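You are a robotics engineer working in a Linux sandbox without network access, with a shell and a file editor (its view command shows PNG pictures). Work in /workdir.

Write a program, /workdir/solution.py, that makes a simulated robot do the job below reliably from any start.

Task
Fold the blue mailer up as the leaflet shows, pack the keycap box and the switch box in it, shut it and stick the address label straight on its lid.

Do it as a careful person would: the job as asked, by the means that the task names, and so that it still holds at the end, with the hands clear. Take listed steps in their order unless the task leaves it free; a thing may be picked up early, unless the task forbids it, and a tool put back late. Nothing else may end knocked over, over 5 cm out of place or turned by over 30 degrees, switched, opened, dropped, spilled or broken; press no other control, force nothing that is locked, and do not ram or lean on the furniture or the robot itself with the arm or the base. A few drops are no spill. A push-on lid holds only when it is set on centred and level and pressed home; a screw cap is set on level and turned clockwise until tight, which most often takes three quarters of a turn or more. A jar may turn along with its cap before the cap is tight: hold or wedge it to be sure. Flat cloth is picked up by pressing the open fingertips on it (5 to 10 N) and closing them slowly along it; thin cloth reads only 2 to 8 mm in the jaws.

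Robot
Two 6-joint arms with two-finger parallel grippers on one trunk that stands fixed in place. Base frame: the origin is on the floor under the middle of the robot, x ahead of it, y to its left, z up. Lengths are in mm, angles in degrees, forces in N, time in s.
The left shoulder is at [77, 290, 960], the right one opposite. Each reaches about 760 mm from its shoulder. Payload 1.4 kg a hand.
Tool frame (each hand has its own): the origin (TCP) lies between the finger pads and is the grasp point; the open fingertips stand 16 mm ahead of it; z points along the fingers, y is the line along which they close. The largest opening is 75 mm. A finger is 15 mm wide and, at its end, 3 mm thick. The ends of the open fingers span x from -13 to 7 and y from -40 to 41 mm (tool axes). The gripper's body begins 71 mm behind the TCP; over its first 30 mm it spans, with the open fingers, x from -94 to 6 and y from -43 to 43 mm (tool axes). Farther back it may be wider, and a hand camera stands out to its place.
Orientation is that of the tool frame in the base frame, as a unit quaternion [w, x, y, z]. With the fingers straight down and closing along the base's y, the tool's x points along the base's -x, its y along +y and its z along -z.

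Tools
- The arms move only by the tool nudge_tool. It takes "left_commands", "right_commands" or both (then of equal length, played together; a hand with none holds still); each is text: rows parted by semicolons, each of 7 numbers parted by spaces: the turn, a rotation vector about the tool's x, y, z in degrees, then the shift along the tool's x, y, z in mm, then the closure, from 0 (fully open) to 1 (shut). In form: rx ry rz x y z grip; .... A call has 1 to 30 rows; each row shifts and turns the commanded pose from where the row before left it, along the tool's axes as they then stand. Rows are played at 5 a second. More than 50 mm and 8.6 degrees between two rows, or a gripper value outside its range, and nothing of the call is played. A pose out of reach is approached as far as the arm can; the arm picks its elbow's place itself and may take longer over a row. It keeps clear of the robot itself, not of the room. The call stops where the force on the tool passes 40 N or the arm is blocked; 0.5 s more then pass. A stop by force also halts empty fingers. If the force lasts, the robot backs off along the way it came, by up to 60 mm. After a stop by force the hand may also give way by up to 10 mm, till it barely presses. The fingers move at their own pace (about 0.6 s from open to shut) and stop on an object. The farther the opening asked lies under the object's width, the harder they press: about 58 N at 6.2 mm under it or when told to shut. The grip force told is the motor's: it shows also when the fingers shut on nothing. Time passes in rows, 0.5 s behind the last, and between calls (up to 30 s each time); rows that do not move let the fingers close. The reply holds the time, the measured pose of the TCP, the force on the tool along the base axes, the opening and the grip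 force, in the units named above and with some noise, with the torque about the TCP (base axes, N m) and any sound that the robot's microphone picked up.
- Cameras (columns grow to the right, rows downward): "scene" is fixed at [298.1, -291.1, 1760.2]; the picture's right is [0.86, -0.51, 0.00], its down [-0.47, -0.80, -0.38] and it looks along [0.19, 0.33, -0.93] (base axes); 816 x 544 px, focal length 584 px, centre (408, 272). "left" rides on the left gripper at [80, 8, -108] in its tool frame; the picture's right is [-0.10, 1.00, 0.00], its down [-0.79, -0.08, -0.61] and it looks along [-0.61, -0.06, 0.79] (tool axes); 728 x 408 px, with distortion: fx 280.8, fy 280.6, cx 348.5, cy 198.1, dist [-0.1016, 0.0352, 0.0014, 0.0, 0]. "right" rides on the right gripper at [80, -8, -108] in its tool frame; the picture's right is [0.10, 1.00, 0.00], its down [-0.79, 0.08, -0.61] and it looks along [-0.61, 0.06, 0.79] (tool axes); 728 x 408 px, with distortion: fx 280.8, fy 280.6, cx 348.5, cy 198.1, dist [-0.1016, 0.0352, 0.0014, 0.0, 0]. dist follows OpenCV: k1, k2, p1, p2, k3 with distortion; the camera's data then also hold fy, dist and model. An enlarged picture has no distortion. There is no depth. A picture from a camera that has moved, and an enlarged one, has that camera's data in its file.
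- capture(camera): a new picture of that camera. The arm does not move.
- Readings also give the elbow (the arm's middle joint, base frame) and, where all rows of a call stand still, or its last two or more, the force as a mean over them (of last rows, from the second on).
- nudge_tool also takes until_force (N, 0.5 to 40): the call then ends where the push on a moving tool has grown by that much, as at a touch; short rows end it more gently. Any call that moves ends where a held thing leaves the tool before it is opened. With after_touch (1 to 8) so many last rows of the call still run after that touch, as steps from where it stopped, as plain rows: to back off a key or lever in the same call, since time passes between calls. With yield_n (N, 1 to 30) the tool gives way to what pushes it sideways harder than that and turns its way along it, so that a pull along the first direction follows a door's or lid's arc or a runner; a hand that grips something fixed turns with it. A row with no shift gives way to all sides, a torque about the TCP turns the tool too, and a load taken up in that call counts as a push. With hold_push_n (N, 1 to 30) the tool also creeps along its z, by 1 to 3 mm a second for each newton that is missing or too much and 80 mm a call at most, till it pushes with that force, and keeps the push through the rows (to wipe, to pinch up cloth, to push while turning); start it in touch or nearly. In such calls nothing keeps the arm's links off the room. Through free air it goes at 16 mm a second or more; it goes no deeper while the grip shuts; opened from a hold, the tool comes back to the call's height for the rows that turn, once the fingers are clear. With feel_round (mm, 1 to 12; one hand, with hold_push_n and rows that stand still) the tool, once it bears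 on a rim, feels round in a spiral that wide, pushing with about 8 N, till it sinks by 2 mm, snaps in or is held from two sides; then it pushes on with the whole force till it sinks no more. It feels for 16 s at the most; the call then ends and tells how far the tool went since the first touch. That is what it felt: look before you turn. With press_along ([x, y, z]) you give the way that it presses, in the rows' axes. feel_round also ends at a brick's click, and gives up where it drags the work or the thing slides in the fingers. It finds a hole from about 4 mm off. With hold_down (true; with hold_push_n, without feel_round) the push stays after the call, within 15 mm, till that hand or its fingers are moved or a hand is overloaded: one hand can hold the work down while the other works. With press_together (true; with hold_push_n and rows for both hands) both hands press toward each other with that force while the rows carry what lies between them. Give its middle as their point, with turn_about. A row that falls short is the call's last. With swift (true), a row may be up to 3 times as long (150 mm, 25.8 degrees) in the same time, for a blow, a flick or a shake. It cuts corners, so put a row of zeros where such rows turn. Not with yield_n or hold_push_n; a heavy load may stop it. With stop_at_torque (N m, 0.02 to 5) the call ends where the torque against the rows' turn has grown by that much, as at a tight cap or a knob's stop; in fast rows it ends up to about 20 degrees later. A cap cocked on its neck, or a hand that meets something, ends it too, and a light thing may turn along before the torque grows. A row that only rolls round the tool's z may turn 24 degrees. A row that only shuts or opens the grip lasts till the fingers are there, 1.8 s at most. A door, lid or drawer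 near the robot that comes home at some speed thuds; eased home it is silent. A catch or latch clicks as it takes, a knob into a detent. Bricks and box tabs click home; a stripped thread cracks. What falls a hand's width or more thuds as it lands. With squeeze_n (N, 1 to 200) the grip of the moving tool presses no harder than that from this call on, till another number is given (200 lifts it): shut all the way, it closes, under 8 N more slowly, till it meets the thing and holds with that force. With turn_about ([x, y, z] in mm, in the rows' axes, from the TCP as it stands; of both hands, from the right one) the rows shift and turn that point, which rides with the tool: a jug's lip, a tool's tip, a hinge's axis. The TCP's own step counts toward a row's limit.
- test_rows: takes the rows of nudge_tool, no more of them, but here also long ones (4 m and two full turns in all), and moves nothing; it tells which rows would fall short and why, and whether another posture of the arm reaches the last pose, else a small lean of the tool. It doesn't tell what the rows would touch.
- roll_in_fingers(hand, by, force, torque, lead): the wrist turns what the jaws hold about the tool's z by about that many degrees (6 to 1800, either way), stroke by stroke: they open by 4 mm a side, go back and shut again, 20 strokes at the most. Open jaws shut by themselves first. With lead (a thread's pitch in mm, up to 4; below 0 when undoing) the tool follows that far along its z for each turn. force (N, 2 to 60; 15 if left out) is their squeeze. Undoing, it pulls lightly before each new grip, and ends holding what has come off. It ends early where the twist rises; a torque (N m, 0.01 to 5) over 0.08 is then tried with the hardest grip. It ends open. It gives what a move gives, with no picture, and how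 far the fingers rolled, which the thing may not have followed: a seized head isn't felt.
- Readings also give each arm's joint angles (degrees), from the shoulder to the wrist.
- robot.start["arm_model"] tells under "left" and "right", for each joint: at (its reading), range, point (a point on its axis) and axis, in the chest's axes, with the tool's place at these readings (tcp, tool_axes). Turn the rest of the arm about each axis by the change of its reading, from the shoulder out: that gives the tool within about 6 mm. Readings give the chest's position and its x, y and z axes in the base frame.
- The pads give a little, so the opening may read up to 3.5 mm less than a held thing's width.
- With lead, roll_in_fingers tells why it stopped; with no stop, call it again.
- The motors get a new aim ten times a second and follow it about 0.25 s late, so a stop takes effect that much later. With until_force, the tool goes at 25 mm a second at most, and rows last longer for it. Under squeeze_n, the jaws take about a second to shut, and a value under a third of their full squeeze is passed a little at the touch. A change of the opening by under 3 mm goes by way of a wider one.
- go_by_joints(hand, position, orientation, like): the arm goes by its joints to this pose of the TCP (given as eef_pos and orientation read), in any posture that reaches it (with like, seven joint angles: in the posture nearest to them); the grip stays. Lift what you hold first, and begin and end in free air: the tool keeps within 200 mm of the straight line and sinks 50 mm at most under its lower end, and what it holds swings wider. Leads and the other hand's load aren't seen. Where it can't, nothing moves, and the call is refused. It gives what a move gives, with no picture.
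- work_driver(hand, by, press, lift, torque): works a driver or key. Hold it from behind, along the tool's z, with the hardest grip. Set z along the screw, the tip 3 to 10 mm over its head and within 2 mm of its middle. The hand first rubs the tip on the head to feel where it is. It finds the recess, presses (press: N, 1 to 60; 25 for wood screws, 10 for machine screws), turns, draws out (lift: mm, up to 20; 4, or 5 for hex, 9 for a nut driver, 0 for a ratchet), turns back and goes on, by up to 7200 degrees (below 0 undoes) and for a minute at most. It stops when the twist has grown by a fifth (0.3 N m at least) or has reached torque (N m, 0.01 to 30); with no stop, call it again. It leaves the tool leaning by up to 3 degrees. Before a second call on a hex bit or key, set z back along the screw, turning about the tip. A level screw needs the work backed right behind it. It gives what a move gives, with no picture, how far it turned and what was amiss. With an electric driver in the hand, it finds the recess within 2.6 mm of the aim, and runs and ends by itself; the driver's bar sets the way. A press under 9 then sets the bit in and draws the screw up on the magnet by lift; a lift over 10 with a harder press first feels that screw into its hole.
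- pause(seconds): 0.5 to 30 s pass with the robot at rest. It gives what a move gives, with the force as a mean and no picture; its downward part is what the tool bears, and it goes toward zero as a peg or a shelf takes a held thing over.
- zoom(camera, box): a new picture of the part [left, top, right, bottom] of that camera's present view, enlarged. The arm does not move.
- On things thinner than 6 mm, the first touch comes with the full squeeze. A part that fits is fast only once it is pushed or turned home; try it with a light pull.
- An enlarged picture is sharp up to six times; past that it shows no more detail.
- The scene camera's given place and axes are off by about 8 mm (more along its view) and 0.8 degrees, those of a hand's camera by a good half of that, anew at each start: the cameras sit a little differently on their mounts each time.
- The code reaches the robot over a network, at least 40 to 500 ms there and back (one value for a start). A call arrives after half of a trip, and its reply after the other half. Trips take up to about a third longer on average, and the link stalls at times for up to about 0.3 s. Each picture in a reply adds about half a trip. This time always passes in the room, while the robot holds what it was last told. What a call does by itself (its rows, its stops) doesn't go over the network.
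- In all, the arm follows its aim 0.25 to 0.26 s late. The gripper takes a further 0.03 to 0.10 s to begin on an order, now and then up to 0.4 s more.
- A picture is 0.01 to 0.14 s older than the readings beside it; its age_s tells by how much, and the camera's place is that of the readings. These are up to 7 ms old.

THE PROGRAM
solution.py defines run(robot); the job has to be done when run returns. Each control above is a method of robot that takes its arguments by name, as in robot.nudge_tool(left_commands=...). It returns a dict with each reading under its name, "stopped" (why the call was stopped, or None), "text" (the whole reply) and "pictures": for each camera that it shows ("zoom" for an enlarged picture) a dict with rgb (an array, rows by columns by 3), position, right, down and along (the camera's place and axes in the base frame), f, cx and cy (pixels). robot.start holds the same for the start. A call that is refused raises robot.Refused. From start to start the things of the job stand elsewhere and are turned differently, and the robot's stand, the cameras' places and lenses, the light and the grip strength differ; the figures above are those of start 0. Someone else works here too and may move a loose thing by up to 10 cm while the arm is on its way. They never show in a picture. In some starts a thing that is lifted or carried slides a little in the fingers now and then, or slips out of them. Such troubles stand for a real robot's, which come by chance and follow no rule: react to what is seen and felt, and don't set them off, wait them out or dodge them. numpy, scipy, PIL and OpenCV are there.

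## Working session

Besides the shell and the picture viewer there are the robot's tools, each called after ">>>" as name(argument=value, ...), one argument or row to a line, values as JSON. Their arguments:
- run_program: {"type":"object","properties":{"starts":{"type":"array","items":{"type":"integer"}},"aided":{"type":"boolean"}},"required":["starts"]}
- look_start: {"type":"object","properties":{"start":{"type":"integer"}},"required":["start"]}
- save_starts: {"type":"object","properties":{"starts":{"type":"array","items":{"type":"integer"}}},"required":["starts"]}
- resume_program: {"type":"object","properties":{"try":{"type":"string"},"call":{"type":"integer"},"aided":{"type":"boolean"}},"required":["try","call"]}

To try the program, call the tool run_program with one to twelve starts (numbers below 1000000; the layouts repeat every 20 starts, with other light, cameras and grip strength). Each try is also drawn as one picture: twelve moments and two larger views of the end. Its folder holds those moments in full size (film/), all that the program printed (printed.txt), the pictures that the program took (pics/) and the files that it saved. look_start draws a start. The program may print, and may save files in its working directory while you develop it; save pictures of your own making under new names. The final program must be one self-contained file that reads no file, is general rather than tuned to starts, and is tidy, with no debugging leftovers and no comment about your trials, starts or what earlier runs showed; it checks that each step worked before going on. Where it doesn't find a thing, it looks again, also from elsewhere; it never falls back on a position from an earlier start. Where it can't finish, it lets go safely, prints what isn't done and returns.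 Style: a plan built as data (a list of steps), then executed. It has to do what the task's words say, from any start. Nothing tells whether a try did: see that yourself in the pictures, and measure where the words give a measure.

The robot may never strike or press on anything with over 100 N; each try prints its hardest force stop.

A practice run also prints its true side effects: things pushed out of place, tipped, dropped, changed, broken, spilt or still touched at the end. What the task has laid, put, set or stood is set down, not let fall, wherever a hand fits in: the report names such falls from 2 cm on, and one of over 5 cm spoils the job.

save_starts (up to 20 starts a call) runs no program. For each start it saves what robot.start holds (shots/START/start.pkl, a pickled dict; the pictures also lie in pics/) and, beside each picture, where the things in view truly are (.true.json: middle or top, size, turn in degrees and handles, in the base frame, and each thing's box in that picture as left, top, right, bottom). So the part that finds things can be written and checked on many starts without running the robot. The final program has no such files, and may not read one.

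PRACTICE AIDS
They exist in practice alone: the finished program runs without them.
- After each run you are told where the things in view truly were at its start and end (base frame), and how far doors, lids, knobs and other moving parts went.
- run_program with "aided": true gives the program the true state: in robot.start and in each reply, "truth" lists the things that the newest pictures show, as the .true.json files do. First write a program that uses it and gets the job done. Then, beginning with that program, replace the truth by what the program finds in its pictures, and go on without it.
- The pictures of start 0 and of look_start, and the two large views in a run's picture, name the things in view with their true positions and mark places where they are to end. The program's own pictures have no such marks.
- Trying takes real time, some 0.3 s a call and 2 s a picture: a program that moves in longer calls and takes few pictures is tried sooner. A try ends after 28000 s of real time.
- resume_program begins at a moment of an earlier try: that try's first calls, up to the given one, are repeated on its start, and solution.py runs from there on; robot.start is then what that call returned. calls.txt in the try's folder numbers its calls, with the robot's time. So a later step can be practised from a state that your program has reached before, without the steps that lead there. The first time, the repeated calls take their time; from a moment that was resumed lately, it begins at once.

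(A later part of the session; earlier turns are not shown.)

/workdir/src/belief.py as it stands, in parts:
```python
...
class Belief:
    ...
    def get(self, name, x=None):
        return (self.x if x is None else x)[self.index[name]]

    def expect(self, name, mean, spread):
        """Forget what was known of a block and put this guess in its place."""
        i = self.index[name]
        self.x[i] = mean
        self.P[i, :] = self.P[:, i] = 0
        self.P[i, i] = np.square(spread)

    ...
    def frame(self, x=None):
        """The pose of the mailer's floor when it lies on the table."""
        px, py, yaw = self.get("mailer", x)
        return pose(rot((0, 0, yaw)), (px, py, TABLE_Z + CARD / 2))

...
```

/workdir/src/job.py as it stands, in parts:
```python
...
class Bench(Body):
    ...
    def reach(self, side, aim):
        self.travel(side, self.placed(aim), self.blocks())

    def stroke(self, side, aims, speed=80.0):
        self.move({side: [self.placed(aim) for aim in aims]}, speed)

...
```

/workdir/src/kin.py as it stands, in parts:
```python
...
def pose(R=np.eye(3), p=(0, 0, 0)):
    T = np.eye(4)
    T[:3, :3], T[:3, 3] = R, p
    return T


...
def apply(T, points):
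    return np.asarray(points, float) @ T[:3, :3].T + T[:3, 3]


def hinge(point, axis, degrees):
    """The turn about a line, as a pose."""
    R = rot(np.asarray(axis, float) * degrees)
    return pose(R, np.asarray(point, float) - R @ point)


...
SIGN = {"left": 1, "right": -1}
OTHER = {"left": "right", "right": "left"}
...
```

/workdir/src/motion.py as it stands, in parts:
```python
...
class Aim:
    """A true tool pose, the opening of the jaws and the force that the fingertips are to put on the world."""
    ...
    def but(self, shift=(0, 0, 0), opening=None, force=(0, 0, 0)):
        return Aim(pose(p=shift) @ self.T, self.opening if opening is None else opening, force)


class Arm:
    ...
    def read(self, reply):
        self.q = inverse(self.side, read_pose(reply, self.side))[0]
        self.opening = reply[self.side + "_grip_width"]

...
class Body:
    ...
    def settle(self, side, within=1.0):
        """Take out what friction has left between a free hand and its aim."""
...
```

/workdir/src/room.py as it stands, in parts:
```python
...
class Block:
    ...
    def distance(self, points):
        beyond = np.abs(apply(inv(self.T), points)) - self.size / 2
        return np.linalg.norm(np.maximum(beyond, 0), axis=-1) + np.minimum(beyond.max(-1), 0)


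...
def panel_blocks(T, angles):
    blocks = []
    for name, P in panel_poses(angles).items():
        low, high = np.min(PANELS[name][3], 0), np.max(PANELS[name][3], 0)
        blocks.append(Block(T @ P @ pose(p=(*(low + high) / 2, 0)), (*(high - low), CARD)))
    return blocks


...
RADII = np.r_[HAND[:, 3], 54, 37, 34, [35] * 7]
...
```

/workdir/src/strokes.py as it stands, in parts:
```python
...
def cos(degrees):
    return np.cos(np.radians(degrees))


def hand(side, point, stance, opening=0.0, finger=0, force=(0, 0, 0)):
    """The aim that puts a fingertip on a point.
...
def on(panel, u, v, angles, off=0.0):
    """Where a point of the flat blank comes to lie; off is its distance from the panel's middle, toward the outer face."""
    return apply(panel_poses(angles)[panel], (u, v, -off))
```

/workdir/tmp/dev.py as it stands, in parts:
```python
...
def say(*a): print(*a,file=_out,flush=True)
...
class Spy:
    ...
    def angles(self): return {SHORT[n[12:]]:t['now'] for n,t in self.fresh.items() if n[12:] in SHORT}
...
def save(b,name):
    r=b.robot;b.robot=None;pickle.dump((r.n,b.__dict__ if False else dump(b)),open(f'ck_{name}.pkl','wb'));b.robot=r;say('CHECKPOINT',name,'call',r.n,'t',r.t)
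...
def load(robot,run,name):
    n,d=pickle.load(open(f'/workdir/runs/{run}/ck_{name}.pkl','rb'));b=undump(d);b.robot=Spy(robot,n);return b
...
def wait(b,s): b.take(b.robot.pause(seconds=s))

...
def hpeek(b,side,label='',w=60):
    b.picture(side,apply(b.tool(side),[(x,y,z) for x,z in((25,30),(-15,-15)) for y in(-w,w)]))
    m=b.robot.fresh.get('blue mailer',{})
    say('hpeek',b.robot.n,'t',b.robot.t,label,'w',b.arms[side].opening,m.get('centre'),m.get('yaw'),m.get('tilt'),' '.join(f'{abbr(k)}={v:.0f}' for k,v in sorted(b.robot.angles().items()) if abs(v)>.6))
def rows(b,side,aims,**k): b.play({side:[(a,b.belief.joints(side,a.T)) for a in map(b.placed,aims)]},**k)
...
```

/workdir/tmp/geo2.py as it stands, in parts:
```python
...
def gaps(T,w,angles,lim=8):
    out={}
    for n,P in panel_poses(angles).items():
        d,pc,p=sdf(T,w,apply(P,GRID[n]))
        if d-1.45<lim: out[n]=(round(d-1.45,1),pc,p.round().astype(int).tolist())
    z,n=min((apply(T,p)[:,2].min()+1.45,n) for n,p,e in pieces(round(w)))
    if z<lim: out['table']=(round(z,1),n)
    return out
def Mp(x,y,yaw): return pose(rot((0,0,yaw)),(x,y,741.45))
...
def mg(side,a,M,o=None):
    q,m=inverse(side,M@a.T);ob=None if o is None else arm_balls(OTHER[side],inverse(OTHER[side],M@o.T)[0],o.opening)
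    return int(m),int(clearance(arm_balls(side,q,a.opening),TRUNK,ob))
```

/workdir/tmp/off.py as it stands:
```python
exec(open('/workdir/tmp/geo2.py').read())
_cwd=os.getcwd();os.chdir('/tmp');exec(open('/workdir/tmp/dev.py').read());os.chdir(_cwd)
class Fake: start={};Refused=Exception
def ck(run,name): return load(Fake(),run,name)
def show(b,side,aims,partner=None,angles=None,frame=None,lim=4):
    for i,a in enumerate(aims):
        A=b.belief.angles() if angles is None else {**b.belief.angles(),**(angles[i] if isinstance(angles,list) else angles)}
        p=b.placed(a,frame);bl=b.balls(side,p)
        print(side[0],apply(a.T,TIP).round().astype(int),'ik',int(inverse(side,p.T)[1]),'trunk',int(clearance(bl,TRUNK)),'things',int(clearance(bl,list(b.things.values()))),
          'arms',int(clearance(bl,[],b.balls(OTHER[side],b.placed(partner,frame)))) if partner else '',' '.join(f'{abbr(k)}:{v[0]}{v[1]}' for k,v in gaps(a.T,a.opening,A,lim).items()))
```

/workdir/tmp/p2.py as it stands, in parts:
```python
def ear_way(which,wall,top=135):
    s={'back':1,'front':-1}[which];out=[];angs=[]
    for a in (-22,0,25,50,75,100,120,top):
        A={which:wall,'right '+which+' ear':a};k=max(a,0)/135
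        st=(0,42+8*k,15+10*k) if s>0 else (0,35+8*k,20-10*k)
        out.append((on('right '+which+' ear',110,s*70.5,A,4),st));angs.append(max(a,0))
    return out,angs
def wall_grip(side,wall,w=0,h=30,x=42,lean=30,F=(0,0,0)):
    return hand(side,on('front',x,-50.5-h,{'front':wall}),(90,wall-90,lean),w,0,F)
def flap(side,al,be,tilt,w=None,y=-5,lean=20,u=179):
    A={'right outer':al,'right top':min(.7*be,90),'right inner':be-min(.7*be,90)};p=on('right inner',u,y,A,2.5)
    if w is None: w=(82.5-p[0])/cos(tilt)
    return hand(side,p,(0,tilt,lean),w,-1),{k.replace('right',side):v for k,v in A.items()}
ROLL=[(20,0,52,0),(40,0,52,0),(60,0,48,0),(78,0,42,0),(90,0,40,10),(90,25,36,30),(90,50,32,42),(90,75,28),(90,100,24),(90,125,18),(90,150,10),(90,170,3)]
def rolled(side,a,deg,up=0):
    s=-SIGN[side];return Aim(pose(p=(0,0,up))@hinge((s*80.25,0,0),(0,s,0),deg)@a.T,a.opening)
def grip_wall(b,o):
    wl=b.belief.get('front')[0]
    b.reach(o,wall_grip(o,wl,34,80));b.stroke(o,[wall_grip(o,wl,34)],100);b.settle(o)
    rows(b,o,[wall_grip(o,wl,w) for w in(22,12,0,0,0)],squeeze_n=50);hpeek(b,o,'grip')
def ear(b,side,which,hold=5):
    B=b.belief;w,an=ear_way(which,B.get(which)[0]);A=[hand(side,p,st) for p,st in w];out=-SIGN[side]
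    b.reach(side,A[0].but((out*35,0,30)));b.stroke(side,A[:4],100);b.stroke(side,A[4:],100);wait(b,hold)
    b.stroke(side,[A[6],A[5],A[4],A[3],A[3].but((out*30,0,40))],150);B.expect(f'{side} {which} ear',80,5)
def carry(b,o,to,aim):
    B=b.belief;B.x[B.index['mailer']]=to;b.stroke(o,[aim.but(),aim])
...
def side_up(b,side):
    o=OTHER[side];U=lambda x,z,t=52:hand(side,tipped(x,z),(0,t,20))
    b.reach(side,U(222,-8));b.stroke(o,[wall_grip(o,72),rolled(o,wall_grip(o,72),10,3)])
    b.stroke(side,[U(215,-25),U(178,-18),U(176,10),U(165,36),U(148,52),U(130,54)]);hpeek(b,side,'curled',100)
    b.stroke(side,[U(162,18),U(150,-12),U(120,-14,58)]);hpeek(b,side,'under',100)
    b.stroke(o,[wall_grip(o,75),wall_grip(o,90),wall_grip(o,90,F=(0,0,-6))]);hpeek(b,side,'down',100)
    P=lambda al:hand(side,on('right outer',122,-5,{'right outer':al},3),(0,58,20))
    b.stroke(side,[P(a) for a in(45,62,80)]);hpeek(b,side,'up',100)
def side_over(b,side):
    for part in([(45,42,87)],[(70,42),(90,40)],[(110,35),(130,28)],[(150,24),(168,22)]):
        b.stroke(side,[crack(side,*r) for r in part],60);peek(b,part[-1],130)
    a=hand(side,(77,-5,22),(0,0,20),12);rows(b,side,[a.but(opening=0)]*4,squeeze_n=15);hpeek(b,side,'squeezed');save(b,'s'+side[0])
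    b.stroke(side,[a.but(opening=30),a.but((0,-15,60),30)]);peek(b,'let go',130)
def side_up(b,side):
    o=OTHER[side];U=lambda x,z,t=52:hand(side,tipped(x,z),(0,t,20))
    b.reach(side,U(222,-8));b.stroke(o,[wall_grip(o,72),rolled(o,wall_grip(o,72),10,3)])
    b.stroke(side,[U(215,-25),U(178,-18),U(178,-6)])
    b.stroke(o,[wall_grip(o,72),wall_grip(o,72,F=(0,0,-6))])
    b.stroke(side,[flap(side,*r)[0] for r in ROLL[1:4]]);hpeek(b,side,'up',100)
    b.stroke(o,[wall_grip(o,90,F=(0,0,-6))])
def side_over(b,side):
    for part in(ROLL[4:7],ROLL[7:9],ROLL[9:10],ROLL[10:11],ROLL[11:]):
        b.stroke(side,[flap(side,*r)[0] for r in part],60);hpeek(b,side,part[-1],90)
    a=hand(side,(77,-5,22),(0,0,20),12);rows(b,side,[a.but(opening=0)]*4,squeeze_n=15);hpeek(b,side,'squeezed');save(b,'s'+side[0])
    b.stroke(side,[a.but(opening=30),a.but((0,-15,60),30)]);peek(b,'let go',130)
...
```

```bash
cd /workdir && ./last 4 4 480
```

```text
runs/054_start10
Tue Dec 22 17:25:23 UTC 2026
hpeek 198 t 352.3  w 0.1 [370.0, 88.0, 742.0] -90.0 0 front=75 LW=1 lid=12 RBE=-6 RT=1 RW=1 tuck=-17
   left  aim [-20.  -88.5  83. ] is [-21.6 -86.2  88.2] lag [ 0.5  1.3  0.5  0.5 -1.9  0.9] F [1.1 1.  3.6] w 2.1
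{'name': 'blue mailer right back ear', 'centre': [402.0, -10.0, 761.0], 'handles': [[406.0, -27.0, 760.0]], 'moves': 'turns', 'axis': [0.76, 0.0, -0.66], 'pivot': [398.0, 12.0, 761.0], 'now': -6.3, 'shut_open': [90.0, 0.
hpeek 201 t 357.9  w 0.1 [373.0, 87.0, 742.0] -91.0 0 back=81 front=75 LW=1 lid=1 RBE=-1 RT=1 RW=1 tuck=20
cmp 205 t 365.6  [377.   89.3 -91. ] [373.0, 88.0, 742.0] -91.0 0 front=78/nan back=82/nan tuck=23/nan
CHECKPOINT b call 205 t 365.6
hpeek 210 t 373.5 grip w 2.5 [372.0, 89.0, 742.0] -91.0 0 back=80 front=78 lid=1 RBE=-1 RT=1 RW=1
CHECKPOINT e call 222 t 406.4
hpeek 228 t 417.3 up w 0.0 [391.0, 83.0, 742.0] -91.0 0 front=72 LBE=83 LFE=82 LI=6 LO=70 LT=7 LW=1 RBE=-1 RO=1 RT=1
CHECKPOINT u call 229 t 419.9
hpeek 231 t 423.4 100 w 47.3 [391.0, 83.0, 741.0] -91.0 0 back=77 front=90 LBE=90 LFE=89 LI=48 LO=90 LT=51 LW=1 RO=1 RT=1
   ! 232 nudge_tool ['stopped in row 9 (left hand): the held thing left the tool; the commanded pose is now the measured one']
hpeek 233 t 426.7 170 w 17.4 [391.0, 83.0, 741.0] -91.0 0 back=77 front=90 LBE=89 LFE=89 LI=102 LO=89 LT=63 LW=1 RO=1 RT=1
hpeek 235 t 429.1 ('squeezed', 20) w 8.8 [391.0, 83.0, 741.0] -91.0 0 back=78 front=90 LBE=90 LFE=90 LI=119 LO=90 LT=61 LW=1 RO=1 RT=1
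hpeek 237 t 431.3 ('squeezed', 50) w 8.5 [391.0, 83.0, 742.0] -91.0 0 back=78 front=90 LBE=90 LFE=90 LI=120 LO=90 LT=59 LW=1 RO=1 RT=1
CHECKPOINT sl call 237 t 431.3
hpeek 239 t 434.1 let go w 29.7 [391.0, 84.0, 742.0] -90.0 0 front=90 LBE=78 LFE=86 LI=67 LO=51 LT=33 LW=1 RBE=-1 RO=1 RT=1
```

```bash
cd /workdir && grep -E "=(13[7-9]|14[0-9]|15[0-9])\b" runs/*/log.txt runs/*/printed.txt | cut -c1-200 | head -20; python3 - <<'EOF'
import json,glob
seen={}
for f in glob.glob('/workdir/shots/*/pics/*.true.json'):
    for t in json.load(open(f))['things']:
        if 'moves' in t and 'mailer' in t['name']: seen[t['name']]={k:v for k,v in t.items() if k not in('box','centre','axis','pivot','handles','name')}
for k,v in seen.items(): print(k,v)
EOF
```

```text
runs/011_start10/log.txt:peek 71 t 147.7  [304.0, 50.0, 741.0] -88.0 0 LI=3 LO=140 LT=15
runs/011_start10/log.txt:peek 75 t 156.2  [304.0, 50.0, 741.0] -88.0 0 LI=3 LO=142 LT=15
runs/011_start10/log.txt:peek 79 t 164.9  [304.0, 50.0, 741.0] -88.0 0 LI=3 LO=142 LT=15
runs/012_start10/log.txt:peek 67 t 130.5  [304.0, 51.0, 741.0] -88.0 0 LI=3 LO=140 LT=15 RBE=1 RO=1
runs/012_start10/log.txt:peek 72 t 141.0  [304.0, 51.0, 741.0] -88.0 0 LI=3 LO=141 LT=15 RBE=1 RO=1
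runs/012_start10/log.txt:peek 77 t 156.7  [304.0, 50.0, 741.0] -88.0 0 LI=3 LO=141 LT=15 RBE=1 RO=1
runs/012_start10/log.txt:peek 82 t 182.1  [304.0, 50.0, 741.0] -88.0 0 LI=3 LO=140 LT=15 RBE=1 RO=1
runs/043_start10/log.txt:hpeek 121 t 209.2 (4, 50.5, 10.6, 2.8) w 2.8 [325.0, 81.0, 742.0] -89.0 0 LW=1 RW=1 tuck=139
runs/043_start10/log.txt:hpeek 123 t 212.5  w 2.8 [325.0, 81.0, 742.0] -89.0 0 LW=1 RW=1 tuck=139
blue mailer left outer wall {'moves': 'turns', 'now': -0.0, 'shut_open': [90.0, 0.0]}
blue mailer left wall top {'moves': 'turns', 'now': -0.0, 'shut_open': [90.0, 0.0]}
blue mailer left inner wall {'moves': 'turns', 'now': -0.0, 'shut_open': [90.0, 0.0]}
blue mailer left back ear {'moves': 'turns', 'now': 0.0, 'shut_open': [90.0, 0.0]}
blue mailer left front ear {'moves': 'turns', 'now': -0.0, 'shut_open': [90.0, 0.0]}
blue mailer right front ear {'moves': 'turns', 'now': -0.0, 'shut_open': [90.0, 0.0]}
blue mailer back wall {'moves': 'turns', 'now': -0.0, 'shut_open': [90.0, 0.0]}
blue mailer front wall {'moves': 'turns', 'now': 0.0, 'shut_open': [90.0, 0.0]}
blue mailer left lid wing {'moves': 'turns', 'now': 0.0, 'shut_open': [90.0, 0.0]}
blue mailer right inner wall {'moves': 'turns', 'now': -0.0, 'shut_open': [90.0, 0.0]}
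blue mailer right wall top {'moves': 'turns', 'now': -0.0, 'shut_open': [90.0, 0.0]}
blue mailer right back ear {'moves': 'turns', 'now': 0.0, 'shut_open': [90.0, 0.0]}
blue mailer right lid wing {'moves': 'turns', 'now': 0.0, 'shut_open': [90.0, 0.0]}
blue mailer right outer wall {'moves': 'turns', 'now': -0.0, 'shut_open': [90.0, 0.0]}
blue mailer lid {'moves': 'turns', 'now': -0.0, 'shut_open': [90.0, 0.0]}
blue mailer tuck flap {'moves': 'turns', 'now': -0.0, 'shut_open': [90.0, 0.0]}
```

```bash
cd /workdir && grep peek runs/011_start10/log.txt | tail -9 | cut -c1-120; grep peek runs/012_start10/log.txt | tail -16| cut -c1-120; ls runs/011_start10/pics | tail -20 | tr '\n' ' '
```

```text
peek 66 t 130.0  [304.0, 50.0, 742.0] -88.0 0 LI=3 LO=126 LT=15
peek 69 t 143.1 released after hold [304.0, 50.0, 742.0] -88.0 0 LI=3 LO=74 LT=15
peek 71 t 147.7  [304.0, 50.0, 741.0] -88.0 0 LI=3 LO=140 LT=15
peek 73 t 151.2 released [304.0, 50.0, 742.0] -88.0 0 LI=3 LO=80 LT=15
peek 75 t 156.2  [304.0, 50.0, 741.0] -88.0 0 LI=3 LO=142 LT=15
peek 77 t 159.6 released [304.0, 50.0, 742.0] -88.0 0 LI=3 LO=82 LT=15
peek 79 t 164.9  [304.0, 50.0, 741.0] -88.0 0 LI=3 LO=142 LT=15
peek 81 t 168.4 released [304.0, 50.0, 742.0] -88.0 0 LI=3 LO=84 LT=15
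peek 67 t 130.5  [304.0, 51.0, 741.0] -88.0 0 LI=3 LO=140 LT=15 RBE=1 RO=1
peek 70 t 138.2 released [304.0, 51.0, 742.0] -88.0 0 LI=3 LO=82 LT=15 RBE=1 RO=1
peek 72 t 141.0  [304.0, 51.0, 741.0] -88.0 0 LI=3 LO=141 LT=15 RBE=1 RO=1
peek 75 t 153.9 released [304.0, 50.0, 742.0] -88.0 0 LI=3 LO=84 LT=15 RBE=1 RO=1
peek 77 t 156.7  [304.0, 50.0, 741.0] -88.0 0 LI=3 LO=141 LT=15 RBE=1 RO=1
peek 80 t 179.4 released [304.0, 50.0, 742.0] -88.0 0 LI=3 LO=84 LT=15 RBE=1 RO=1
peek 82 t 182.1  [304.0, 50.0, 741.0] -88.0 0 LI=3 LO=140 LT=15 RBE=1 RO=1
peek 85 t 214.9 released [304.0, 50.0, 742.0] -88.0 0 LI=3 LO=84 LT=15 RO=1
peek 87 t 246.4 later [304.0, 50.0, 742.0] -88.0 0 LI=3 LO=84 LT=15 RO=1
081_zoom.json 081_zoom.png 085_zoom.json 085_zoom.png 089_zoom.json 089_zoom.png 091_zoom.json 091_zoom.png 094_zoom.json 094_zoom.png 096_zoom.json 096_zoom.png 099_zoom.json 099_zoom.png 101_zoom.json 101_zoom.png 104_zoom.json 104_zoom.png 
```

```bash
cd /workdir && cat > tmp/e26.py <<'EOF'

def run(robot):
    b=load(robot,'054_start10','b');B=b.belief
    side,o=L,R
    grip_wall(b,o);b.stroke(o,[wall_grip(o,88)]);carry(b,o,(395,85,-90),wall_grip(o,88,F=(0,0,-4)));B.expect('front',88,1)
    ear(b,side,'front')
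    side_up(b,L);save(b,'u');side_over(b,L)
EOF
./mk tmp/p1.py tmp/p2.py tmp/e26.py
```

```text
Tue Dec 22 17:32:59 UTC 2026
```

>>> resume_program(
  try="054_start10",
  call=205,
  aided=true,
)

```text
start 10: the program ran to its end; ended at 421 s after 31 calls; force stops 0; side effects: post box front is still touched; picture: runs/055_start10/film.png
truly, at the start (base frame, mm): blue mailer middle [302.0, 50.0, 741.0], turned -88.0 degrees; keycap box middle [575.0, 260.0, 748.0], turned -105.0 degrees; blue mailer inside top [306.0, 50.0, 743.0], turned -88.0 degrees; switch box middle [386.0, -183.0, 748.0], turned -41.0 degrees; address label middle [466.0, -133.0, 815.0], turned -86.0 degrees; blue mailer left back ear middle [377.0, 151.0, 741.0], turned to 0.0 degrees (shut 90.0, open 0.0); blue mailer left wall top middle [298.0, 191.0, 741.0], turned to -0.0 degrees (shut 90.0, open 0.0); blue mailer left outer wall middle [299.0, 159.0, 741.0], turned to -0.0 degrees (shut 90.0, open 0.0); blue mailer left inner wall middle [297.0, 222.0, 741.0], turned to -0.0 degrees (shut 90.0, open 0.0); blue mailer right inner wall middle [307.0, -121.0, 741.0], turned to -0.0 degrees (shut 90.0, open 0.0); blue mailer right wall top middle [306.0, -90.0, 741.0], turned to -0.0 degrees (shut 90.0, open 0.0); label feeder middle [509.0, -130.0, 777.0], turned -86.0 degrees; blue mailer left lid wing middle [456.0, 145.0, 741.0], turned to 0.0 degrees (shut 90.0, open 0.0); blue mailer right outer wall middle [305.0, -59.0, 741.0], turned to -0.0 degrees (shut 90.0, open 0.0); blue mailer right back ear middle [383.0, -46.0, 741.0], turned to 0.0 degrees (shut 90.0, open 0.0); blue mailer left front ear middle [222.0, 147.0, 741.0], turned to -0.0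 degrees (shut 90.0, open 0.0)
truly, at the end (base frame, mm): blue mailer middle [388.0, 86.0, 741.0], turned -90.0 degrees; keycap box middle [575.0, 260.0, 748.0], turned -105.0 degrees; blue mailer inside top [392.0, 86.0, 743.0], turned -90.0 degrees; switch box middle [386.0, -183.0, 748.0], turned -41.0 degrees; address label middle [466.0, -133.0, 815.0], turned -86.0 degrees; blue mailer right front ear middle [338.0, -13.0, 769.0], turned to 0.4 degrees (shut 90.0, open 0.0); blue mailer front wall middle [338.0, 86.0, 770.0], turned to 90.2 degrees (shut 90.0, open 0.0); blue mailer left front ear middle [357.0, 174.0, 769.0], turned to 60.1 degrees (shut 90.0, open 0.0); blue mailer right outer wall middle [389.0, -23.0, 742.0], turned to 0.9 degrees (shut 90.0, open 0.0); blue mailer left lid wing middle [459.0, 176.0, 846.0], turned to 0.7 degrees (shut 90.0, open 0.0); blue mailer left outer wall middle [388.0, 195.0, 742.0], turned to 0.6 degrees (shut 90.0, open 0.0); blue mailer left back ear middle [444.0, 185.0, 768.0], turned to -0.7 degrees (shut 90.0, open 0.0); blue mailer right wall top middle [389.0, -55.0, 743.0], turned to 1.3 degrees (shut 90.0, open 0.0); blue mailer left wall top middle [388.0, 226.0, 744.0], turned to 33.2 degrees (shut 90.0, open 0.0); blue mailer right back ear middle [445.0, -13.0, 768.0], turned to -0.8 degrees (shut 90.0, open 0.0); blue mailer left inner wall middle [388.0, 252.0, 761.0], turned to -0.4 degrees (shut 90.0, open 0.0)
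truly, parts that move: blue mailer left back ear turns from 90 (shut) to 0 (open) degrees: 0 at the start, -0.9 to 0 on the way, -0.7 at the end; blue mailer left wall top turns from 90 (shut) to 0 (open) degrees: -0 at the start, -0 to 33.3 on the way, 33.2 at the end; blue mailer left outer wall turns from 90 (shut) to 0 (open) degrees: -0 at the start, -0 to 2.8 on the way, 0.6 at the end; blue mailer left inner wall turns from 90 (shut) to 0 (open) degrees: -0 at the start, -0.4 to 13 on the way, -0.4 at the end; blue mailer right inner wall turns from 90 (shut) to 0 (open) degrees: -0 at the start, -0 to 0.9 on the way, 0.9 at the end; blue mailer right wall top turns from 90 (shut) to 0 (open) degrees: -0 at the start, -0 to 6 on the way, 1.3 at the end; blue mailer left lid wing turns from 90 (shut) to 0 (open) degrees: 0 at the start, 0 to 0.7 on the way, 0.7 at the end; blue mailer right outer wall turns from 90 (shut) to 0 (open) degrees: -0 at the start, -0.6 to 2.8 on the way, 0.9 at the end
```

```bash
cd /workdir && ./last 4 4 480
```

```text
runs/055_start10
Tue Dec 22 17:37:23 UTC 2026
hpeek 212 t 375.3 grip w 2.5 [372.0, 88.0, 742.0] -91.0 0 back=80 front=78 lid=1 RBE=-1 RT=1 RW=1
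hpeek 225 t 404.0 up w 0.1 [389.0, 86.0, 742.0] -90.0 1 front=72 LBE=-1 LFE=75 LT=33 LW=1 RBE=-1 RO=1 RT=1
CHECKPOINT u call 226 t 406.6
hpeek 228 t 410.0 100 w 47.1 [388.0, 86.0, 741.0] -90.0 0 back=78 front=90 LBE=-1 LFE=70 LT=33 LW=1 RO=1 RT=1
hpeek 230 t 413.2 170 w 17.8 [388.0, 86.0, 741.0] -90.0 0 back=78 front=90 LBE=-1 LFE=65 LT=33 LW=1 RO=1 RT=1
hpeek 232 t 415.4 ('squeezed', 20) w 0.0 [388.0, 86.0, 741.0] -90.0 0 back=78 front=90 LBE=-1 LFE=65 LT=33 LW=1 RO=1 RT=1
hpeek 234 t 417.6 ('squeezed', 50) w 0.0 [388.0, 86.0, 741.0] -90.0 0 back=78 front=90 LBE=-1 LFE=65 LT=33 LW=1 RO=1 RT=1
CHECKPOINT sl call 234 t 417.6
hpeek 236 t 420.4 let go w 30.0 [388.0, 86.0, 741.0] -90.0 0 front=90 LBE=-1 LFE=60 LT=33 LW=1 RBE=-1 RO=1 RT=1
```

```bash
cd /workdir && cat >> tmp/p2.py <<'EOF'
def lid_grip(side,back,lid,w=0,x=55,lean=66,F=(0,0,0)):
    return hand(side,on('lid',x,162,{'back':back,'lid':lid}),(90,90-back-lid,lean),w,0,F)
EOF
cat > tmp/t.py <<'EOF'
exec(open('/workdir/tmp/off.py').read());exec(open('/workdir/tmp/p2.py').read())
b=ck('054_start10','b');B=b.belief
for side in (L,R):
  for lean in(0,15,30,45):
    print(side,lean,[mg(side,wall_grip(side,146,lean=lean,x=30,h=35),Mp(x,y,-90))[0] for y in(20,90) for x in(340,360,380,400)],gaps(wall_grip(side,146,lean=lean,x=30,h=35).T,3,dict(front=142,back=80),4).keys())
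for k,v in dict(back=89,front=84,tuck=20,lid=12).items(): B.expect(k,v,1)
for side in (L,R):
  o=OTHER[side];H=lid_grip(o,89,12,3);show(b,o,[H,H.but(opening=30),rolled(o,H,10)],lim=6)
  for wh in('back','front'):
    w,an=ear_way(wh,B.get(wh)[0],148);print(wh)
    show(b,side,[hand(side,p,st) for p,st in w][::7],H,[{f'{side} {wh} ear':a} for a in an][::7]);B.expect(f'{side} {wh} ear',90,1)
  W=[flap(side,*r,y=-8,lean=38) for r in ROLL];show(b,side,[w[0] for w in W],H,[w[1] for w in W],lim=6)
EOF
python3 tmp/t.py
```

```text
left 0 [-33, -47, -62, -77, -24, -35, -35, -49] dict_keys(['front', 'back', 'lid', 'left wing', 'right back ear', 'right wing'])
left 15 [-29, -30, -40, -56, -13, -22, -33, -34] dict_keys(['front', 'back', 'lid', 'left wing', 'right wing'])
left 30 [-3, -12, -26, -31, -3, -10, -18, -31] dict_keys(['front', 'back', 'lid', 'left back ear', 'left wing'])
left 45 [12, 6, 0, -10, 4, 0, -6, -14] dict_keys(['front', 'back', 'lid', 'left back ear', 'left wing'])
right 0 [-53, -66, -81, -96, -92, -106, -120, -135] dict_keys(['front', 'back', 'lid', 'left back ear', 'left wing', 'right wing'])
right 15 [-27, -41, -56, -71, -59, -73, -88, -103] dict_keys(['front', 'back', 'lid', 'left wing', 'right wing'])
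right 30 [-5, -22, -27, -42, -21, -35, -50, -66] dict_keys(['front', 'back', 'lid', 'right back ear', 'right wing'])
right 45 [18, 10, 2, -10, 21, 18, 5, -22] dict_keys(['front', 'back', 'lid', 'right back ear', 'right wing'])
r [ 55  41 110] ik 39 trunk 156 things -5 arms  lid:0.0f-1d28 tuck:3.8f-1d28 RW:0.0f1d68
r [ 55  41 110] ik 39 trunk 156 things -5 arms  
r [ 75  41 113] ik 30 trunk 130 things -10 arms  lid:2.3f-1d10 RW:-0.8f-1d46
back
l [-106   67   20] ik 46 trunk 154 things 50 arms 170 LBE:1.9f-1d28 LW:3.1body
l [-51  30  20] ik 37 trunk 99 things 84 arms 124 back:3.6f-1d28 LBE:-1.2f-1d10 LW:-16.5body
front
l [-106  -69   18] ik 22 trunk 10 things 167 arms 181 LFE:-2.0f-1d28
l [-51 -32  22] ik 42 trunk 66 things 113 arms 125 LFE:-1.9f-1d10 LW:-9.8body
l [-174   -8   31] ik 26 trunk 50 things 153 arms 232 LI:-4.1f1d28
l [-158   -8   62] ik 23 trunk 50 things 158 arms 208 LI:-4.2f-1d28
l [-132   -8   84] ik 21 trunk 49 things 168 arms 179 LI:-1.6f-1d10
l [-103   -8   96] ik 20 trunk 49 things 180 arms 150 LI:-1.6f-1d10
l [-87  -8  96] ik 20 trunk 48 things 183 arms 131 LI:-1.7f-1d10
l [-78  -8  87] ik 20 trunk 48 things 178 arms 115 LI:-2.0f-1d10
l [-69  -8  76] ik 20 trunk 48 things 173 arms 103 LO:3.5f1d10 LT:3.0f1d10 LI:-1.7f-1d10
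l [-62  -8  62] ik 21 trunk 48 things 168 arms 98 tuck:3.7f-1d76 LFE:2.2f1d10 LO:-0.4f1d10 LT:3.3f1d10 LI:-1.5f-1d10
l [-61  -8  46] ik 21 trunk 48 things 162 arms 100 tuck:-0.9f-1d68 LFE:2.1f1d10 LO:-0.5f1d10 LI:-1.3f-1d10
l [-63  -8  33] ik 23 trunk 48 things 161 arms 97 lid:3.5f-1d68 tuck:-0.1f-1d68 LFE:2.1f1d10 LO:-0.5f1d10 LI:-0.6f-1d10
l [-68  -8  26] ik 25 trunk 47 things 165 arms 93 lid:0.5f-1d68 tuck:1.2f-1d68 LFE:2.9f1d10 LW:2.8f-1d68 LO:0.0f1d10 LI:-0.2f-1d10
l [-74  -8  23] ik 28 trunk 47 things 169 arms 87 lid:0.7f-1d68 LFE:4.0f1d10 LW:0.7f-1d68 LO:0.8f1d10 LT:2.8f1d28 LI:0.8f-1d10
l [-55  41 110] ik 22 trunk 200 things 110 arms  lid:0.0f1d28 tuck:3.6f-1d28 LW:0.0f-1d68
l [-55  41 110] ik 22 trunk 200 things 110 arms  
l [-75  41 113] ik 11 trunk 199 things 102 arms  lid:2.3f-1d10 LW:-0.8f1d46
back
r [106  67  20] ik 58 trunk 148 things -15 arms 170 RBE:1.9f-1d28 RW:3.1body
r [51 30 20] ik 45 trunk 95 things -7 arms 124 back:3.6f1d28 RBE:-1.2f1d10 RW:-16.5body
front
r [106 -69  18] ik 31 trunk 5 things 59 arms 181 RFE:-2.0f1d28
r [ 51 -32  22] ik 52 trunk 61 things 27 arms 125 RFE:-2.0f1d10 RW:-9.9body
r [174  -8  31] ik 14 trunk 14 things 32 arms 232 RI:-4.2f-1d28
r [158  -8  62] ik 18 trunk 27 things 45 arms 208 RI:-4.2f1d28
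r [132  -8  84] ik 22 trunk 43 things 66 arms 179 RI:-1.5f1d10
r [103  -8  96] ik 29 trunk 44 things 85 arms 150 RI:-1.9f1d10
r [87 -8 96] ik 33 trunk 44 things 88 arms 131 RI:-1.9f1d10
r [78 -8 87] ik 36 trunk 44 things 83 arms 115 RI:-1.6f1d10
r [69 -8 76] ik 40 trunk 44 things 79 arms 103 RO:3.5f-1d10 RT:3.2f-1d10 RI:-1.9f1d10
r [62 -8 62] ik 44 trunk 45 things 74 arms 98 tuck:3.7f1d76 RFE:2.2f-1d10 RO:-0.9f-1d10 RT:3.3f-1d10 RI:-1.6f1d10
r [61 -8 46] ik 47 trunk 45 things 69 arms 100 tuck:-0.9f1d68 RFE:2.1f-1d10 RO:-0.2f-1d10 RI:-0.8f1d10
r [63 -8 33] ik 51 trunk 45 things 70 arms 97 lid:3.5f1d68 tuck:-0.2f1d68 RFE:2.2f-1d10 RO:-0.2f-1d10 RI:-0.6f1d10
r [68 -8 26] ik 56 trunk 45 things 78 arms 93 lid:0.5f1d68 tuck:1.2f1d68 RFE:2.8f-1d10 RW:2.8f1d68 RO:0.2f-1d10 RI:-0.2f1d10
r [74 -8 23] ik 59 trunk 45 things 86 arms 78 lid:0.7f1d68 RFE:3.9f-1d10 RW:0.7f1d68 RO:0.8f-1d10 RT:2.8f-1d28 RI:0.6f1d10
```

```bash
cd /workdir && cat > tmp/p2.py <<'EOF'

def ear_way(which,wall,top=147):
    s={'back':1,'front':-1}[which];out=[];angs=[]
    for a in (-22,0,25,50,75,100,125,top):
        A={which:wall,'right '+which+' ear':a};k=max(a,0)/top
        st=(0,42+14*k,15+10*k) if s>0 else (0,35+15*k,15-5*k)
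        out.append((on('right '+which+' ear',110,s*72,A,4),st));angs.append(min(140,max(a,0)))
    return out,angs
def lid_grip(side,back,lid,w=0,x=56,lean=57,F=(0,0,0)):
    return hand(side,on('lid',x,160,{'back':back,'lid':lid}),(90,90-back-lid,lean),w,0,F)
def flap(side,al,be,tilt,w=None,y=-8,lean=38,u=179):
    A={'right outer':al,'right top':min(.7*be,90),'right inner':be-min(.7*be,90)};p=on('right inner',u,y,A,2.5)
    if w is None: w=(82.5-p[0])/cos(tilt)
    return hand(side,p,(0,tilt,min(lean,15+al/4)),w,-1),{k.replace('right',side):v for k,v in A.items()}
ROLL=[(20,0,52,0),(40,0,52,0),(60,0,48,0),(78,0,42,0),(90,0,40,10),(90,25,36,30),(90,50,32,42),(90,75,28),(90,100,24),(90,125,18),(90,150,10),(90,170,3)]
def rolled(side,a,deg,up=0):
    s=-SIGN[side];return Aim(pose(p=(0,0,up))@hinge((s*80.25,0,0),(0,s,0),deg)@a.T,a.opening)
def tipped(x,z,deg=10,up=3): return apply(hinge((-80.25,0,0),(0,-1,0),deg),(x,-5,z))+(0,0,up)
def grip_lid(b,o):
    bk=b.belief.get('back')[0];a=lid_grip(o,bk,0,40);s=-SIGN[o]
    b.reach(o,a.but((s*75,5,30)));b.stroke(o,[a],100);b.settle(o)
    rows(b,o,[a.but(opening=w) for w in(26,12,0,0,0)],squeeze_n=50);hpeek(b,o,'grip')
def ear(b,side,which,hold=7):
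    B=b.belief;w,an=ear_way(which,B.get(which)[0]);A=[hand(side,p,st) for p,st in w];out=-SIGN[side]
    b.reach(side,A[0].but((out*35,0,30)));b.stroke(side,A,100);wait(b,hold)
    b.stroke(side,[A[6],A[5],A[4],A[3],A[3].but((out*30,0,40))],150);B.expect(f'{side} {which} ear',80,5)
def front_push(b,side,x=25):
    A=[hand(side,on('front',x,-94,{'front':a},4),(90,-22+.35*max(0,a-75),20)) for a in(55,75,95,115,132,150)]
    b.reach(side,A[0].but((0,0,45)));b.stroke(side,A,100);wait(b,10);hpeek(b,side,'front')
    b.stroke(side,A[-2::-1]+[A[0].but((0,0,45))],150);b.belief.expect('front',84,2)
def carry(b,o,to,aim):
    B=b.belief;B.x[B.index['mailer']]=to;b.stroke(o,[aim.but(),aim])
def side_up(b,side):
    o=OTHER[side];U=lambda x,z,t=52:hand(side,tipped(x,z),(0,t,20))
    b.reach(side,U(222,-8));b.stroke(o,[rolled(o,lid_grip(o,80,0),10,3)])
    b.stroke(side,[U(215,-27),U(178,-24),U(178,-10)]);hpeek(b,side,'under',100)
    b.stroke(o,[lid_grip(o,80,0)])
    b.stroke(side,[flap(side,*r)[0] for r in ROLL[1:4]]);hpeek(b,side,'up',100)
    b.stroke(o,[lid_grip(o,89,11,F=(0,0,-.5))])
def side_over(b,side):
    b.stroke(side,[flap(side,*r)[0] for r in ROLL[4:9]],60);hpeek(b,side,'100',90)
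    b.stroke(side,[flap(side,*r)[0] for r in ROLL[9:]],60);hpeek(b,side,'170',90)
    a=hand(side,(77,-8,22),(0,0,38),12)
    for q in(20,50): rows(b,side,[a.but(opening=0)]*4,squeeze_n=q);hpeek(b,side,('squeezed',q))
    b.stroke(side,[a.but(opening=30),a.but((0,-15,60),30)]);b.stroke(OTHER[side],[lid_grip(OTHER[side],85,0)]);hpeek(b,side,'let go',130);say(b.heard)
    save(b,'s'+side[0])
EOF
cat > tmp/e27.py <<'EOF'

def run(robot):
    b=load(robot,'054_start10','b');B=b.belief;B.expect('back',80,1)
    side,o=L,R
    grip_lid(b,o);carry(b,o,(395,90,-90),lid_grip(o,80,0));front_push(b,L)
    ear(b,side,'back');ear(b,side,'front');save(b,'e')
    side_up(b,L);save(b,'u');assert b.robot.angles()['left outer']>60;side_over(b,L)
EOF
cat > tmp/t.py <<'EOF'
exec(open('/workdir/tmp/off.py').read());exec(open('/workdir/tmp/p2.py').read())
b=ck('054_start10','b');B=b.belief
for k,v in dict(back=80,front=84,tuck=20,lid=0).items(): B.expect(k,v,1)
H=lid_grip(R,80,0,3);show(b,R,[H.but((75,5,30),40),H.but(opening=40),H],lim=9);B.expect('mailer',(395,90,-90),1);show(b,R,[H,rolled(R,H,10,3)])
show(b,L,[hand(L,on('front',25,-94,{'front':a},4),(90,-22+.35*max(0,a-75),20)) for a in(55,150)],H,[{'front':75},{'front':140}])
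for wh in('back','front'):
    w,an=ear_way(wh,B.get(wh)[0]);show(b,L,[hand(L,p,st) for p,st in w][::7],H,[{f'left {wh} ear':a} for a in an][::7])
EOF
python3 tmp/t.py; ./mk tmp/p1.py tmp/p2.py tmp/e27.py
```

```text
r [131  75 138] ik 32 trunk 252 things 44 arms  
r [ 56  70 108] ik 36 trunk 248 things 13 arms  tuck:6.7f1d60
r [ 56  70 108] ik 36 trunk 248 things 13 arms  lid:0.0f-1d28 tuck:-0.8f1d46 RW:0.0f1d60
r [ 56  70 108] ik 35 trunk 252 things 13 arms  lid:0.0f-1d28 tuck:-0.8f1d46 RW:0.0f1d60
r [ 75  70 113] ik 24 trunk 248 things -6 arms  lid:2.0f-1d10 RW:-1.0f-1d10
l [-25 -79  33] ik 26 trunk 64 things 198 arms 132 
l [-25 -15  25] ik 54 trunk 180 things 140 arms 30 front:-2.6f1d10
l [-106   70   18] ik 46 trunk 173 things 45 arms 170 LBE:-1.1f-1d28
l [-51  33  25] ik 39 trunk 120 things 64 arms 126 LBE:-2.6f-1d10 LW:-4.4body
l [-106  -69   20] ik 31 trunk 34 things 146 arms 186 LFE:-3.8f-1d28
l [-51 -31  24] ik 39 trunk 80 things 96 arms 140 LFE:-2.9f-1d10 LW:1.3f-1d68
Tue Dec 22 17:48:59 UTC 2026
```

```bash
cd /workdir && sed -i 's/(395,90,-90)/(392,108,-90)/' tmp/e27.py && ./mk tmp/p1.py tmp/p2.py tmp/e27.py
```

```text
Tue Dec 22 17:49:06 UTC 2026
```

>>> resume_program(
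  try="054_start10",
  call=205,
  aided=true,
)

```text
start 10: the program ran to its end; ended at 463 s after 40 calls; force stops 0; side effects: post box lid is still touched; post box right dust is still touched; picture: runs/056_start10/film.png
truly, at the start (base frame, mm): blue mailer middle [302.0, 50.0, 741.0], turned -88.0 degrees; keycap box middle [575.0, 260.0, 748.0], turned -105.0 degrees; blue mailer inside top [306.0, 50.0, 743.0], turned -88.0 degrees; switch box middle [386.0, -183.0, 748.0], turned -41.0 degrees; address label middle [466.0, -133.0, 815.0], turned -86.0 degrees; blue mailer left back ear middle [377.0, 151.0, 741.0], turned to 0.0 degrees (shut 90.0, open 0.0); blue mailer left wall top middle [298.0, 191.0, 741.0], turned to -0.0 degrees (shut 90.0, open 0.0); blue mailer left outer wall middle [299.0, 159.0, 741.0], turned to -0.0 degrees (shut 90.0, open 0.0); blue mailer left inner wall middle [297.0, 222.0, 741.0], turned to -0.0 degrees (shut 90.0, open 0.0); blue mailer right inner wall middle [307.0, -121.0, 741.0], turned to -0.0 degrees (shut 90.0, open 0.0); blue mailer right wall top middle [306.0, -90.0, 741.0], turned to -0.0 degrees (shut 90.0, open 0.0); label feeder middle [509.0, -130.0, 777.0], turned -86.0 degrees; blue mailer left lid wing middle [456.0, 145.0, 741.0], turned to 0.0 degrees (shut 90.0, open 0.0); blue mailer right outer wall middle [305.0, -59.0, 741.0], turned to -0.0 degrees (shut 90.0, open 0.0); blue mailer right back ear middle [383.0, -46.0, 741.0], turned to 0.0 degrees (shut 90.0, open 0.0); blue mailer left front ear middle [222.0, 147.0, 741.0], turned to -0.0 degrees (shut 90.0, open 0.0)
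truly, at the end (base frame, mm): blue mailer middle [384.0, 108.0, 742.0], turned -90.0 degrees; keycap box middle [575.0, 260.0, 748.0], turned -105.0 degrees; blue mailer inside top [388.0, 108.0, 743.0], turned -90.0 degrees; switch box middle [386.0, -183.0, 748.0], turned -41.0 degrees; address label middle [466.0, -133.0, 815.0], turned -86.0 degrees; blue mailer right lid wing middle [446.0, 19.0, 847.0], turned to 0.0 degrees (shut 90.0, open 0.0); blue mailer left inner wall middle [384.0, 199.0, 805.0], turned to 68.3 degrees (shut 90.0, open 0.0); blue mailer left front ear middle [343.0, 189.0, 775.0], turned to 79.7 degrees (shut 90.0, open 0.0); blue mailer left wall top middle [384.0, 224.0, 790.0], turned to 35.4 degrees (shut 90.0, open 0.0); blue mailer lid middle [446.0, 108.0, 847.0], turned to 0.9 degrees (shut 90.0, open 0.0); blue mailer left outer wall middle [384.0, 206.0, 764.0], turned to 51.3 degrees (shut 90.0, open 0.0); blue mailer left back ear middle [416.0, 187.0, 771.0], turned to 85.3 degrees (shut 90.0, open 0.0); blue mailer tuck flap middle [450.0, 108.0, 920.0], turned to 4.4 degrees (shut 90.0, open 0.0); blue mailer left lid wing middle [446.0, 198.0, 847.0], turned to -1.4 degrees (shut 90.0, open 0.0); blue mailer right back ear middle [438.0, 9.0, 768.0], turned to -0.8 degrees (shut 90.0, open 0.0); blue mailer front wall middle [323.0, 108.0, 767.0], turned to 67.1 degrees (shut 90.0, open 0.0)
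truly, parts that move: blue mailer left back ear turns from 90 (shut) to 0 (open) degrees: 0 at the start, -0.9 to 144.8 on the way, 85.3 at the end; blue mailer left wall top turns from 90 (shut) to 0 (open) degrees: -0 at the start, -0 to 67.3 on the way, 35.4 at the end; blue mailer left outer wall turns from 90 (shut) to 0 (open) degrees: -0 at the start, -0 to 90.5 on the way, 51.3 at the end; blue mailer left inner wall turns from 90 (shut) to 0 (open) degrees: -0 at the start, -0 to 122.2 on the way, 68.3 at the end; blue mailer right inner wall turns from 90 (shut) to 0 (open) degrees: -0 at the start, -0 to -0 on the way, -0 at the end; blue mailer right wall top turns from 90 (shut) to 0 (open) degrees: -0 at the start, -0 to 1.3 on the way, 1.3 at the end; blue mailer left lid wing turns from 90 (shut) to 0 (open) degrees: 0 at the start, -7.4 to 0.7 on the way, -1.4 at the end; blue mailer right outer wall turns from 90 (shut) to 0 (open) degrees: -0 at the start, -0 to 2.6 on the way, 0.8 at the end
```

```bash
cd /workdir && ./last 8 4 480
```

```text
runs/056_start10
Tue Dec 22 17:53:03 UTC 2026
hpeek 212 t 376.3 grip w 2.4 [372.0, 88.0, 742.0] -91.0 0 back=79 front=75 LW=1 lid=1 RBE=-1 RT=1 RW=1 tuck=20
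hpeek 217 t 396.0 front w 0.0 [397.0, 108.0, 742.0] -91.0 0 back=84 front=111 LBE=-1 lid=-3 RBE=-1 tuck=3
CHECKPOINT e call 226 t 432.4
hpeek 230 t 437.6 under w 0.0 [383.0, 108.0, 763.0] -90.0 10 back=79 LBE=85 LFE=80 LI=1 LO=3 LT=1 lid=1 RBE=-1 RO=3 tuck=4
hpeek 233 t 442.8 up w 0.0 [386.0, 105.0, 743.0] -90.0 1 back=78 LBE=85 LFE=81 LI=6 LO=71 LT=7 LW=1 lid=1 RBE=-1 RW=1 tuck=4
CHECKPOINT u call 234 t 445.7
hpeek 236 t 449.3 100 w 47.7 [390.0, 103.0, 741.0] -91.0 0 front=68 LBE=90 LFE=95 LI=25 LO=90 LT=67 LW=-1 lid=11 RBE=-1 tuck=4
hpeek 238 t 452.4 170 w 17.8 [391.0, 103.0, 741.0] -91.0 0 front=68 LBE=89 LFE=89 LI=101 LO=89 LT=60 LW=-1 lid=9 RBE=-1 tuck=4
hpeek 240 t 454.6 ('squeezed', 20) w 13.1 [391.0, 103.0, 741.0] -91.0 0 front=68 LBE=89 LFE=89 LI=114 LO=90 LT=57 LW=-1 lid=8 RBE=-1 tuck=4
hpeek 242 t 456.9 ('squeezed', 50) w 8.5 [391.0, 103.0, 742.0] -91.0 0 front=67 LBE=90 LFE=90 LI=122 LO=90 LT=57 LW=-1 lid=8 RBE=-1 tuck=4
hpeek 245 t 462.4 let go w 29.6 [384.0, 108.0, 742.0] -90.0 0 front=67 LBE=85 LFE=80 LI=68 LO=51 LT=35 LW=-1 lid=1 RBE=-1 tuck=4

CHECKPOINT sl call 245 t 462.4
```

View /workdir/tmp/a.png

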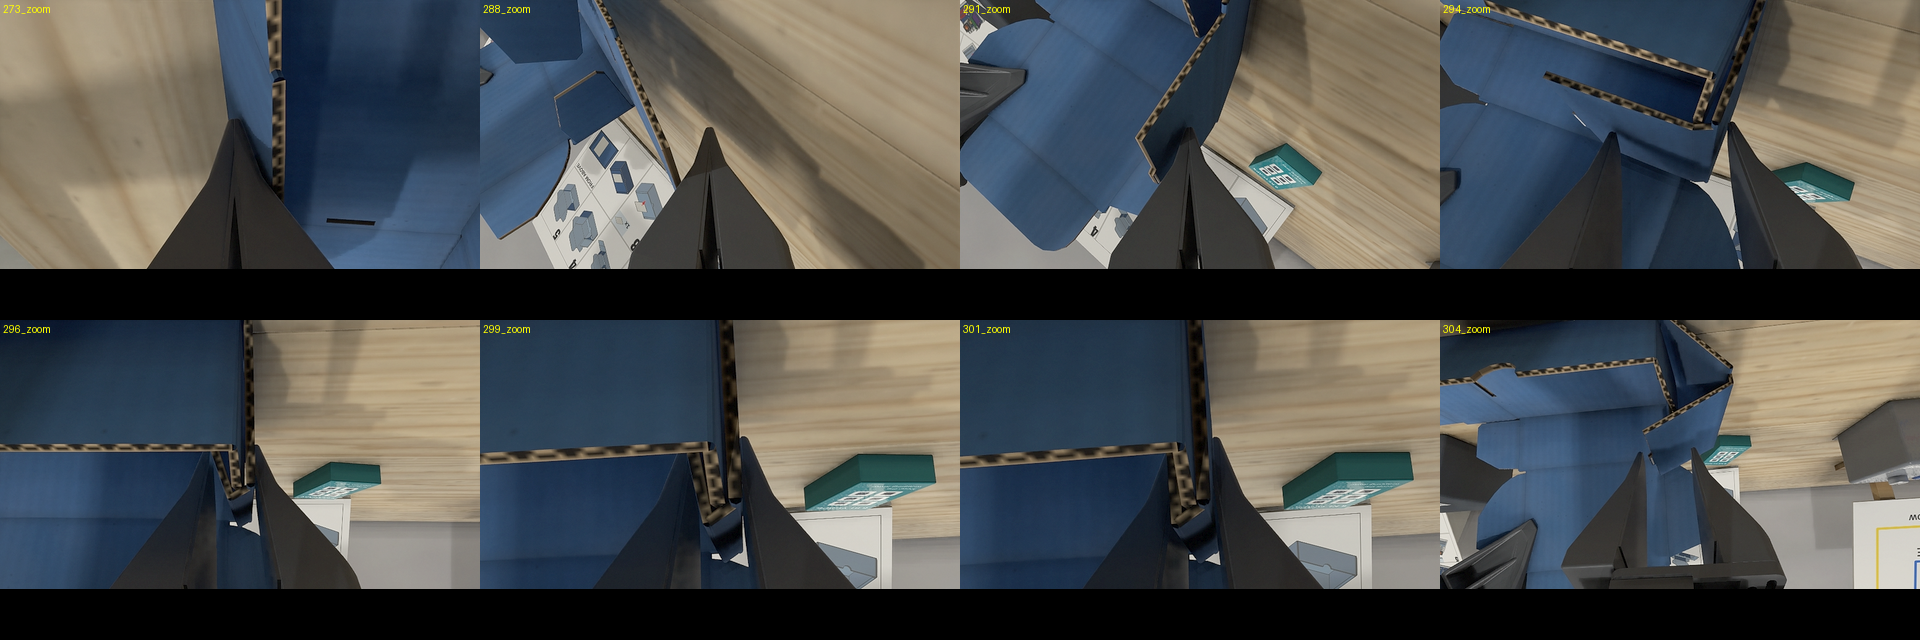

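```bash
cd /workdir && python3 - <<'EOF'
s=open('tmp/p2.py').read()
s=s.replace("(90,-22+.35*max(0,a-75),20)","(90,-24,25)").replace("b.stroke(side,A[-2::-1]+[A[0].but((0,0,45))],150);b.belief.expect('front',84,2)","rows(b,side,[A[1]]);b.stroke(side,[A[0].but((0,0,45))],150);b.belief.expect('front',84,2);hpeek(b,side);assert b.robot.angles()['front']>81")
open('tmp/p2.py','w').write(s)
s=open('tmp/off.py').read()
s=s.replace("'arms',int","'wrist',int(min((k.distance(bl[-13:])-RADII[-13:]).min() for k in panel_blocks(b.belief.frame() if frame is None else frame,A))),'arms',int")
open('tmp/off.py','w').write(s)
EOF
sed -i 's/(90,-22+.35\*max(0,a-75),20)/(90,-24,25)/' tmp/t.py; python3 tmp/t.py | tail -6; ./mk tmp/p1.py tmp/p2.py tmp/e27.py
```

```text
l [-25 -79  33] ik 21 trunk 59 things 207 wrist 93 arms 144 
l [-25 -15  25] ik 33 trunk 92 things 166 wrist 78 arms 86 front:-2.5f1d10
l [-106   70   18] ik 46 trunk 173 things 45 wrist 51 arms 170 LBE:-1.1f-1d28
l [-51  33  25] ik 39 trunk 120 things 64 wrist 37 arms 126 LBE:-2.6f-1d10 LW:-4.4body
l [-106  -69   20] ik 31 trunk 34 things 146 wrist 69 arms 186 LFE:-3.8f-1d28
l [-51 -31  24] ik 39 trunk 80 things 96 wrist 48 arms 140 LFE:-2.9f-1d10 LW:1.3f-1d68
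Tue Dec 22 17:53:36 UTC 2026
```

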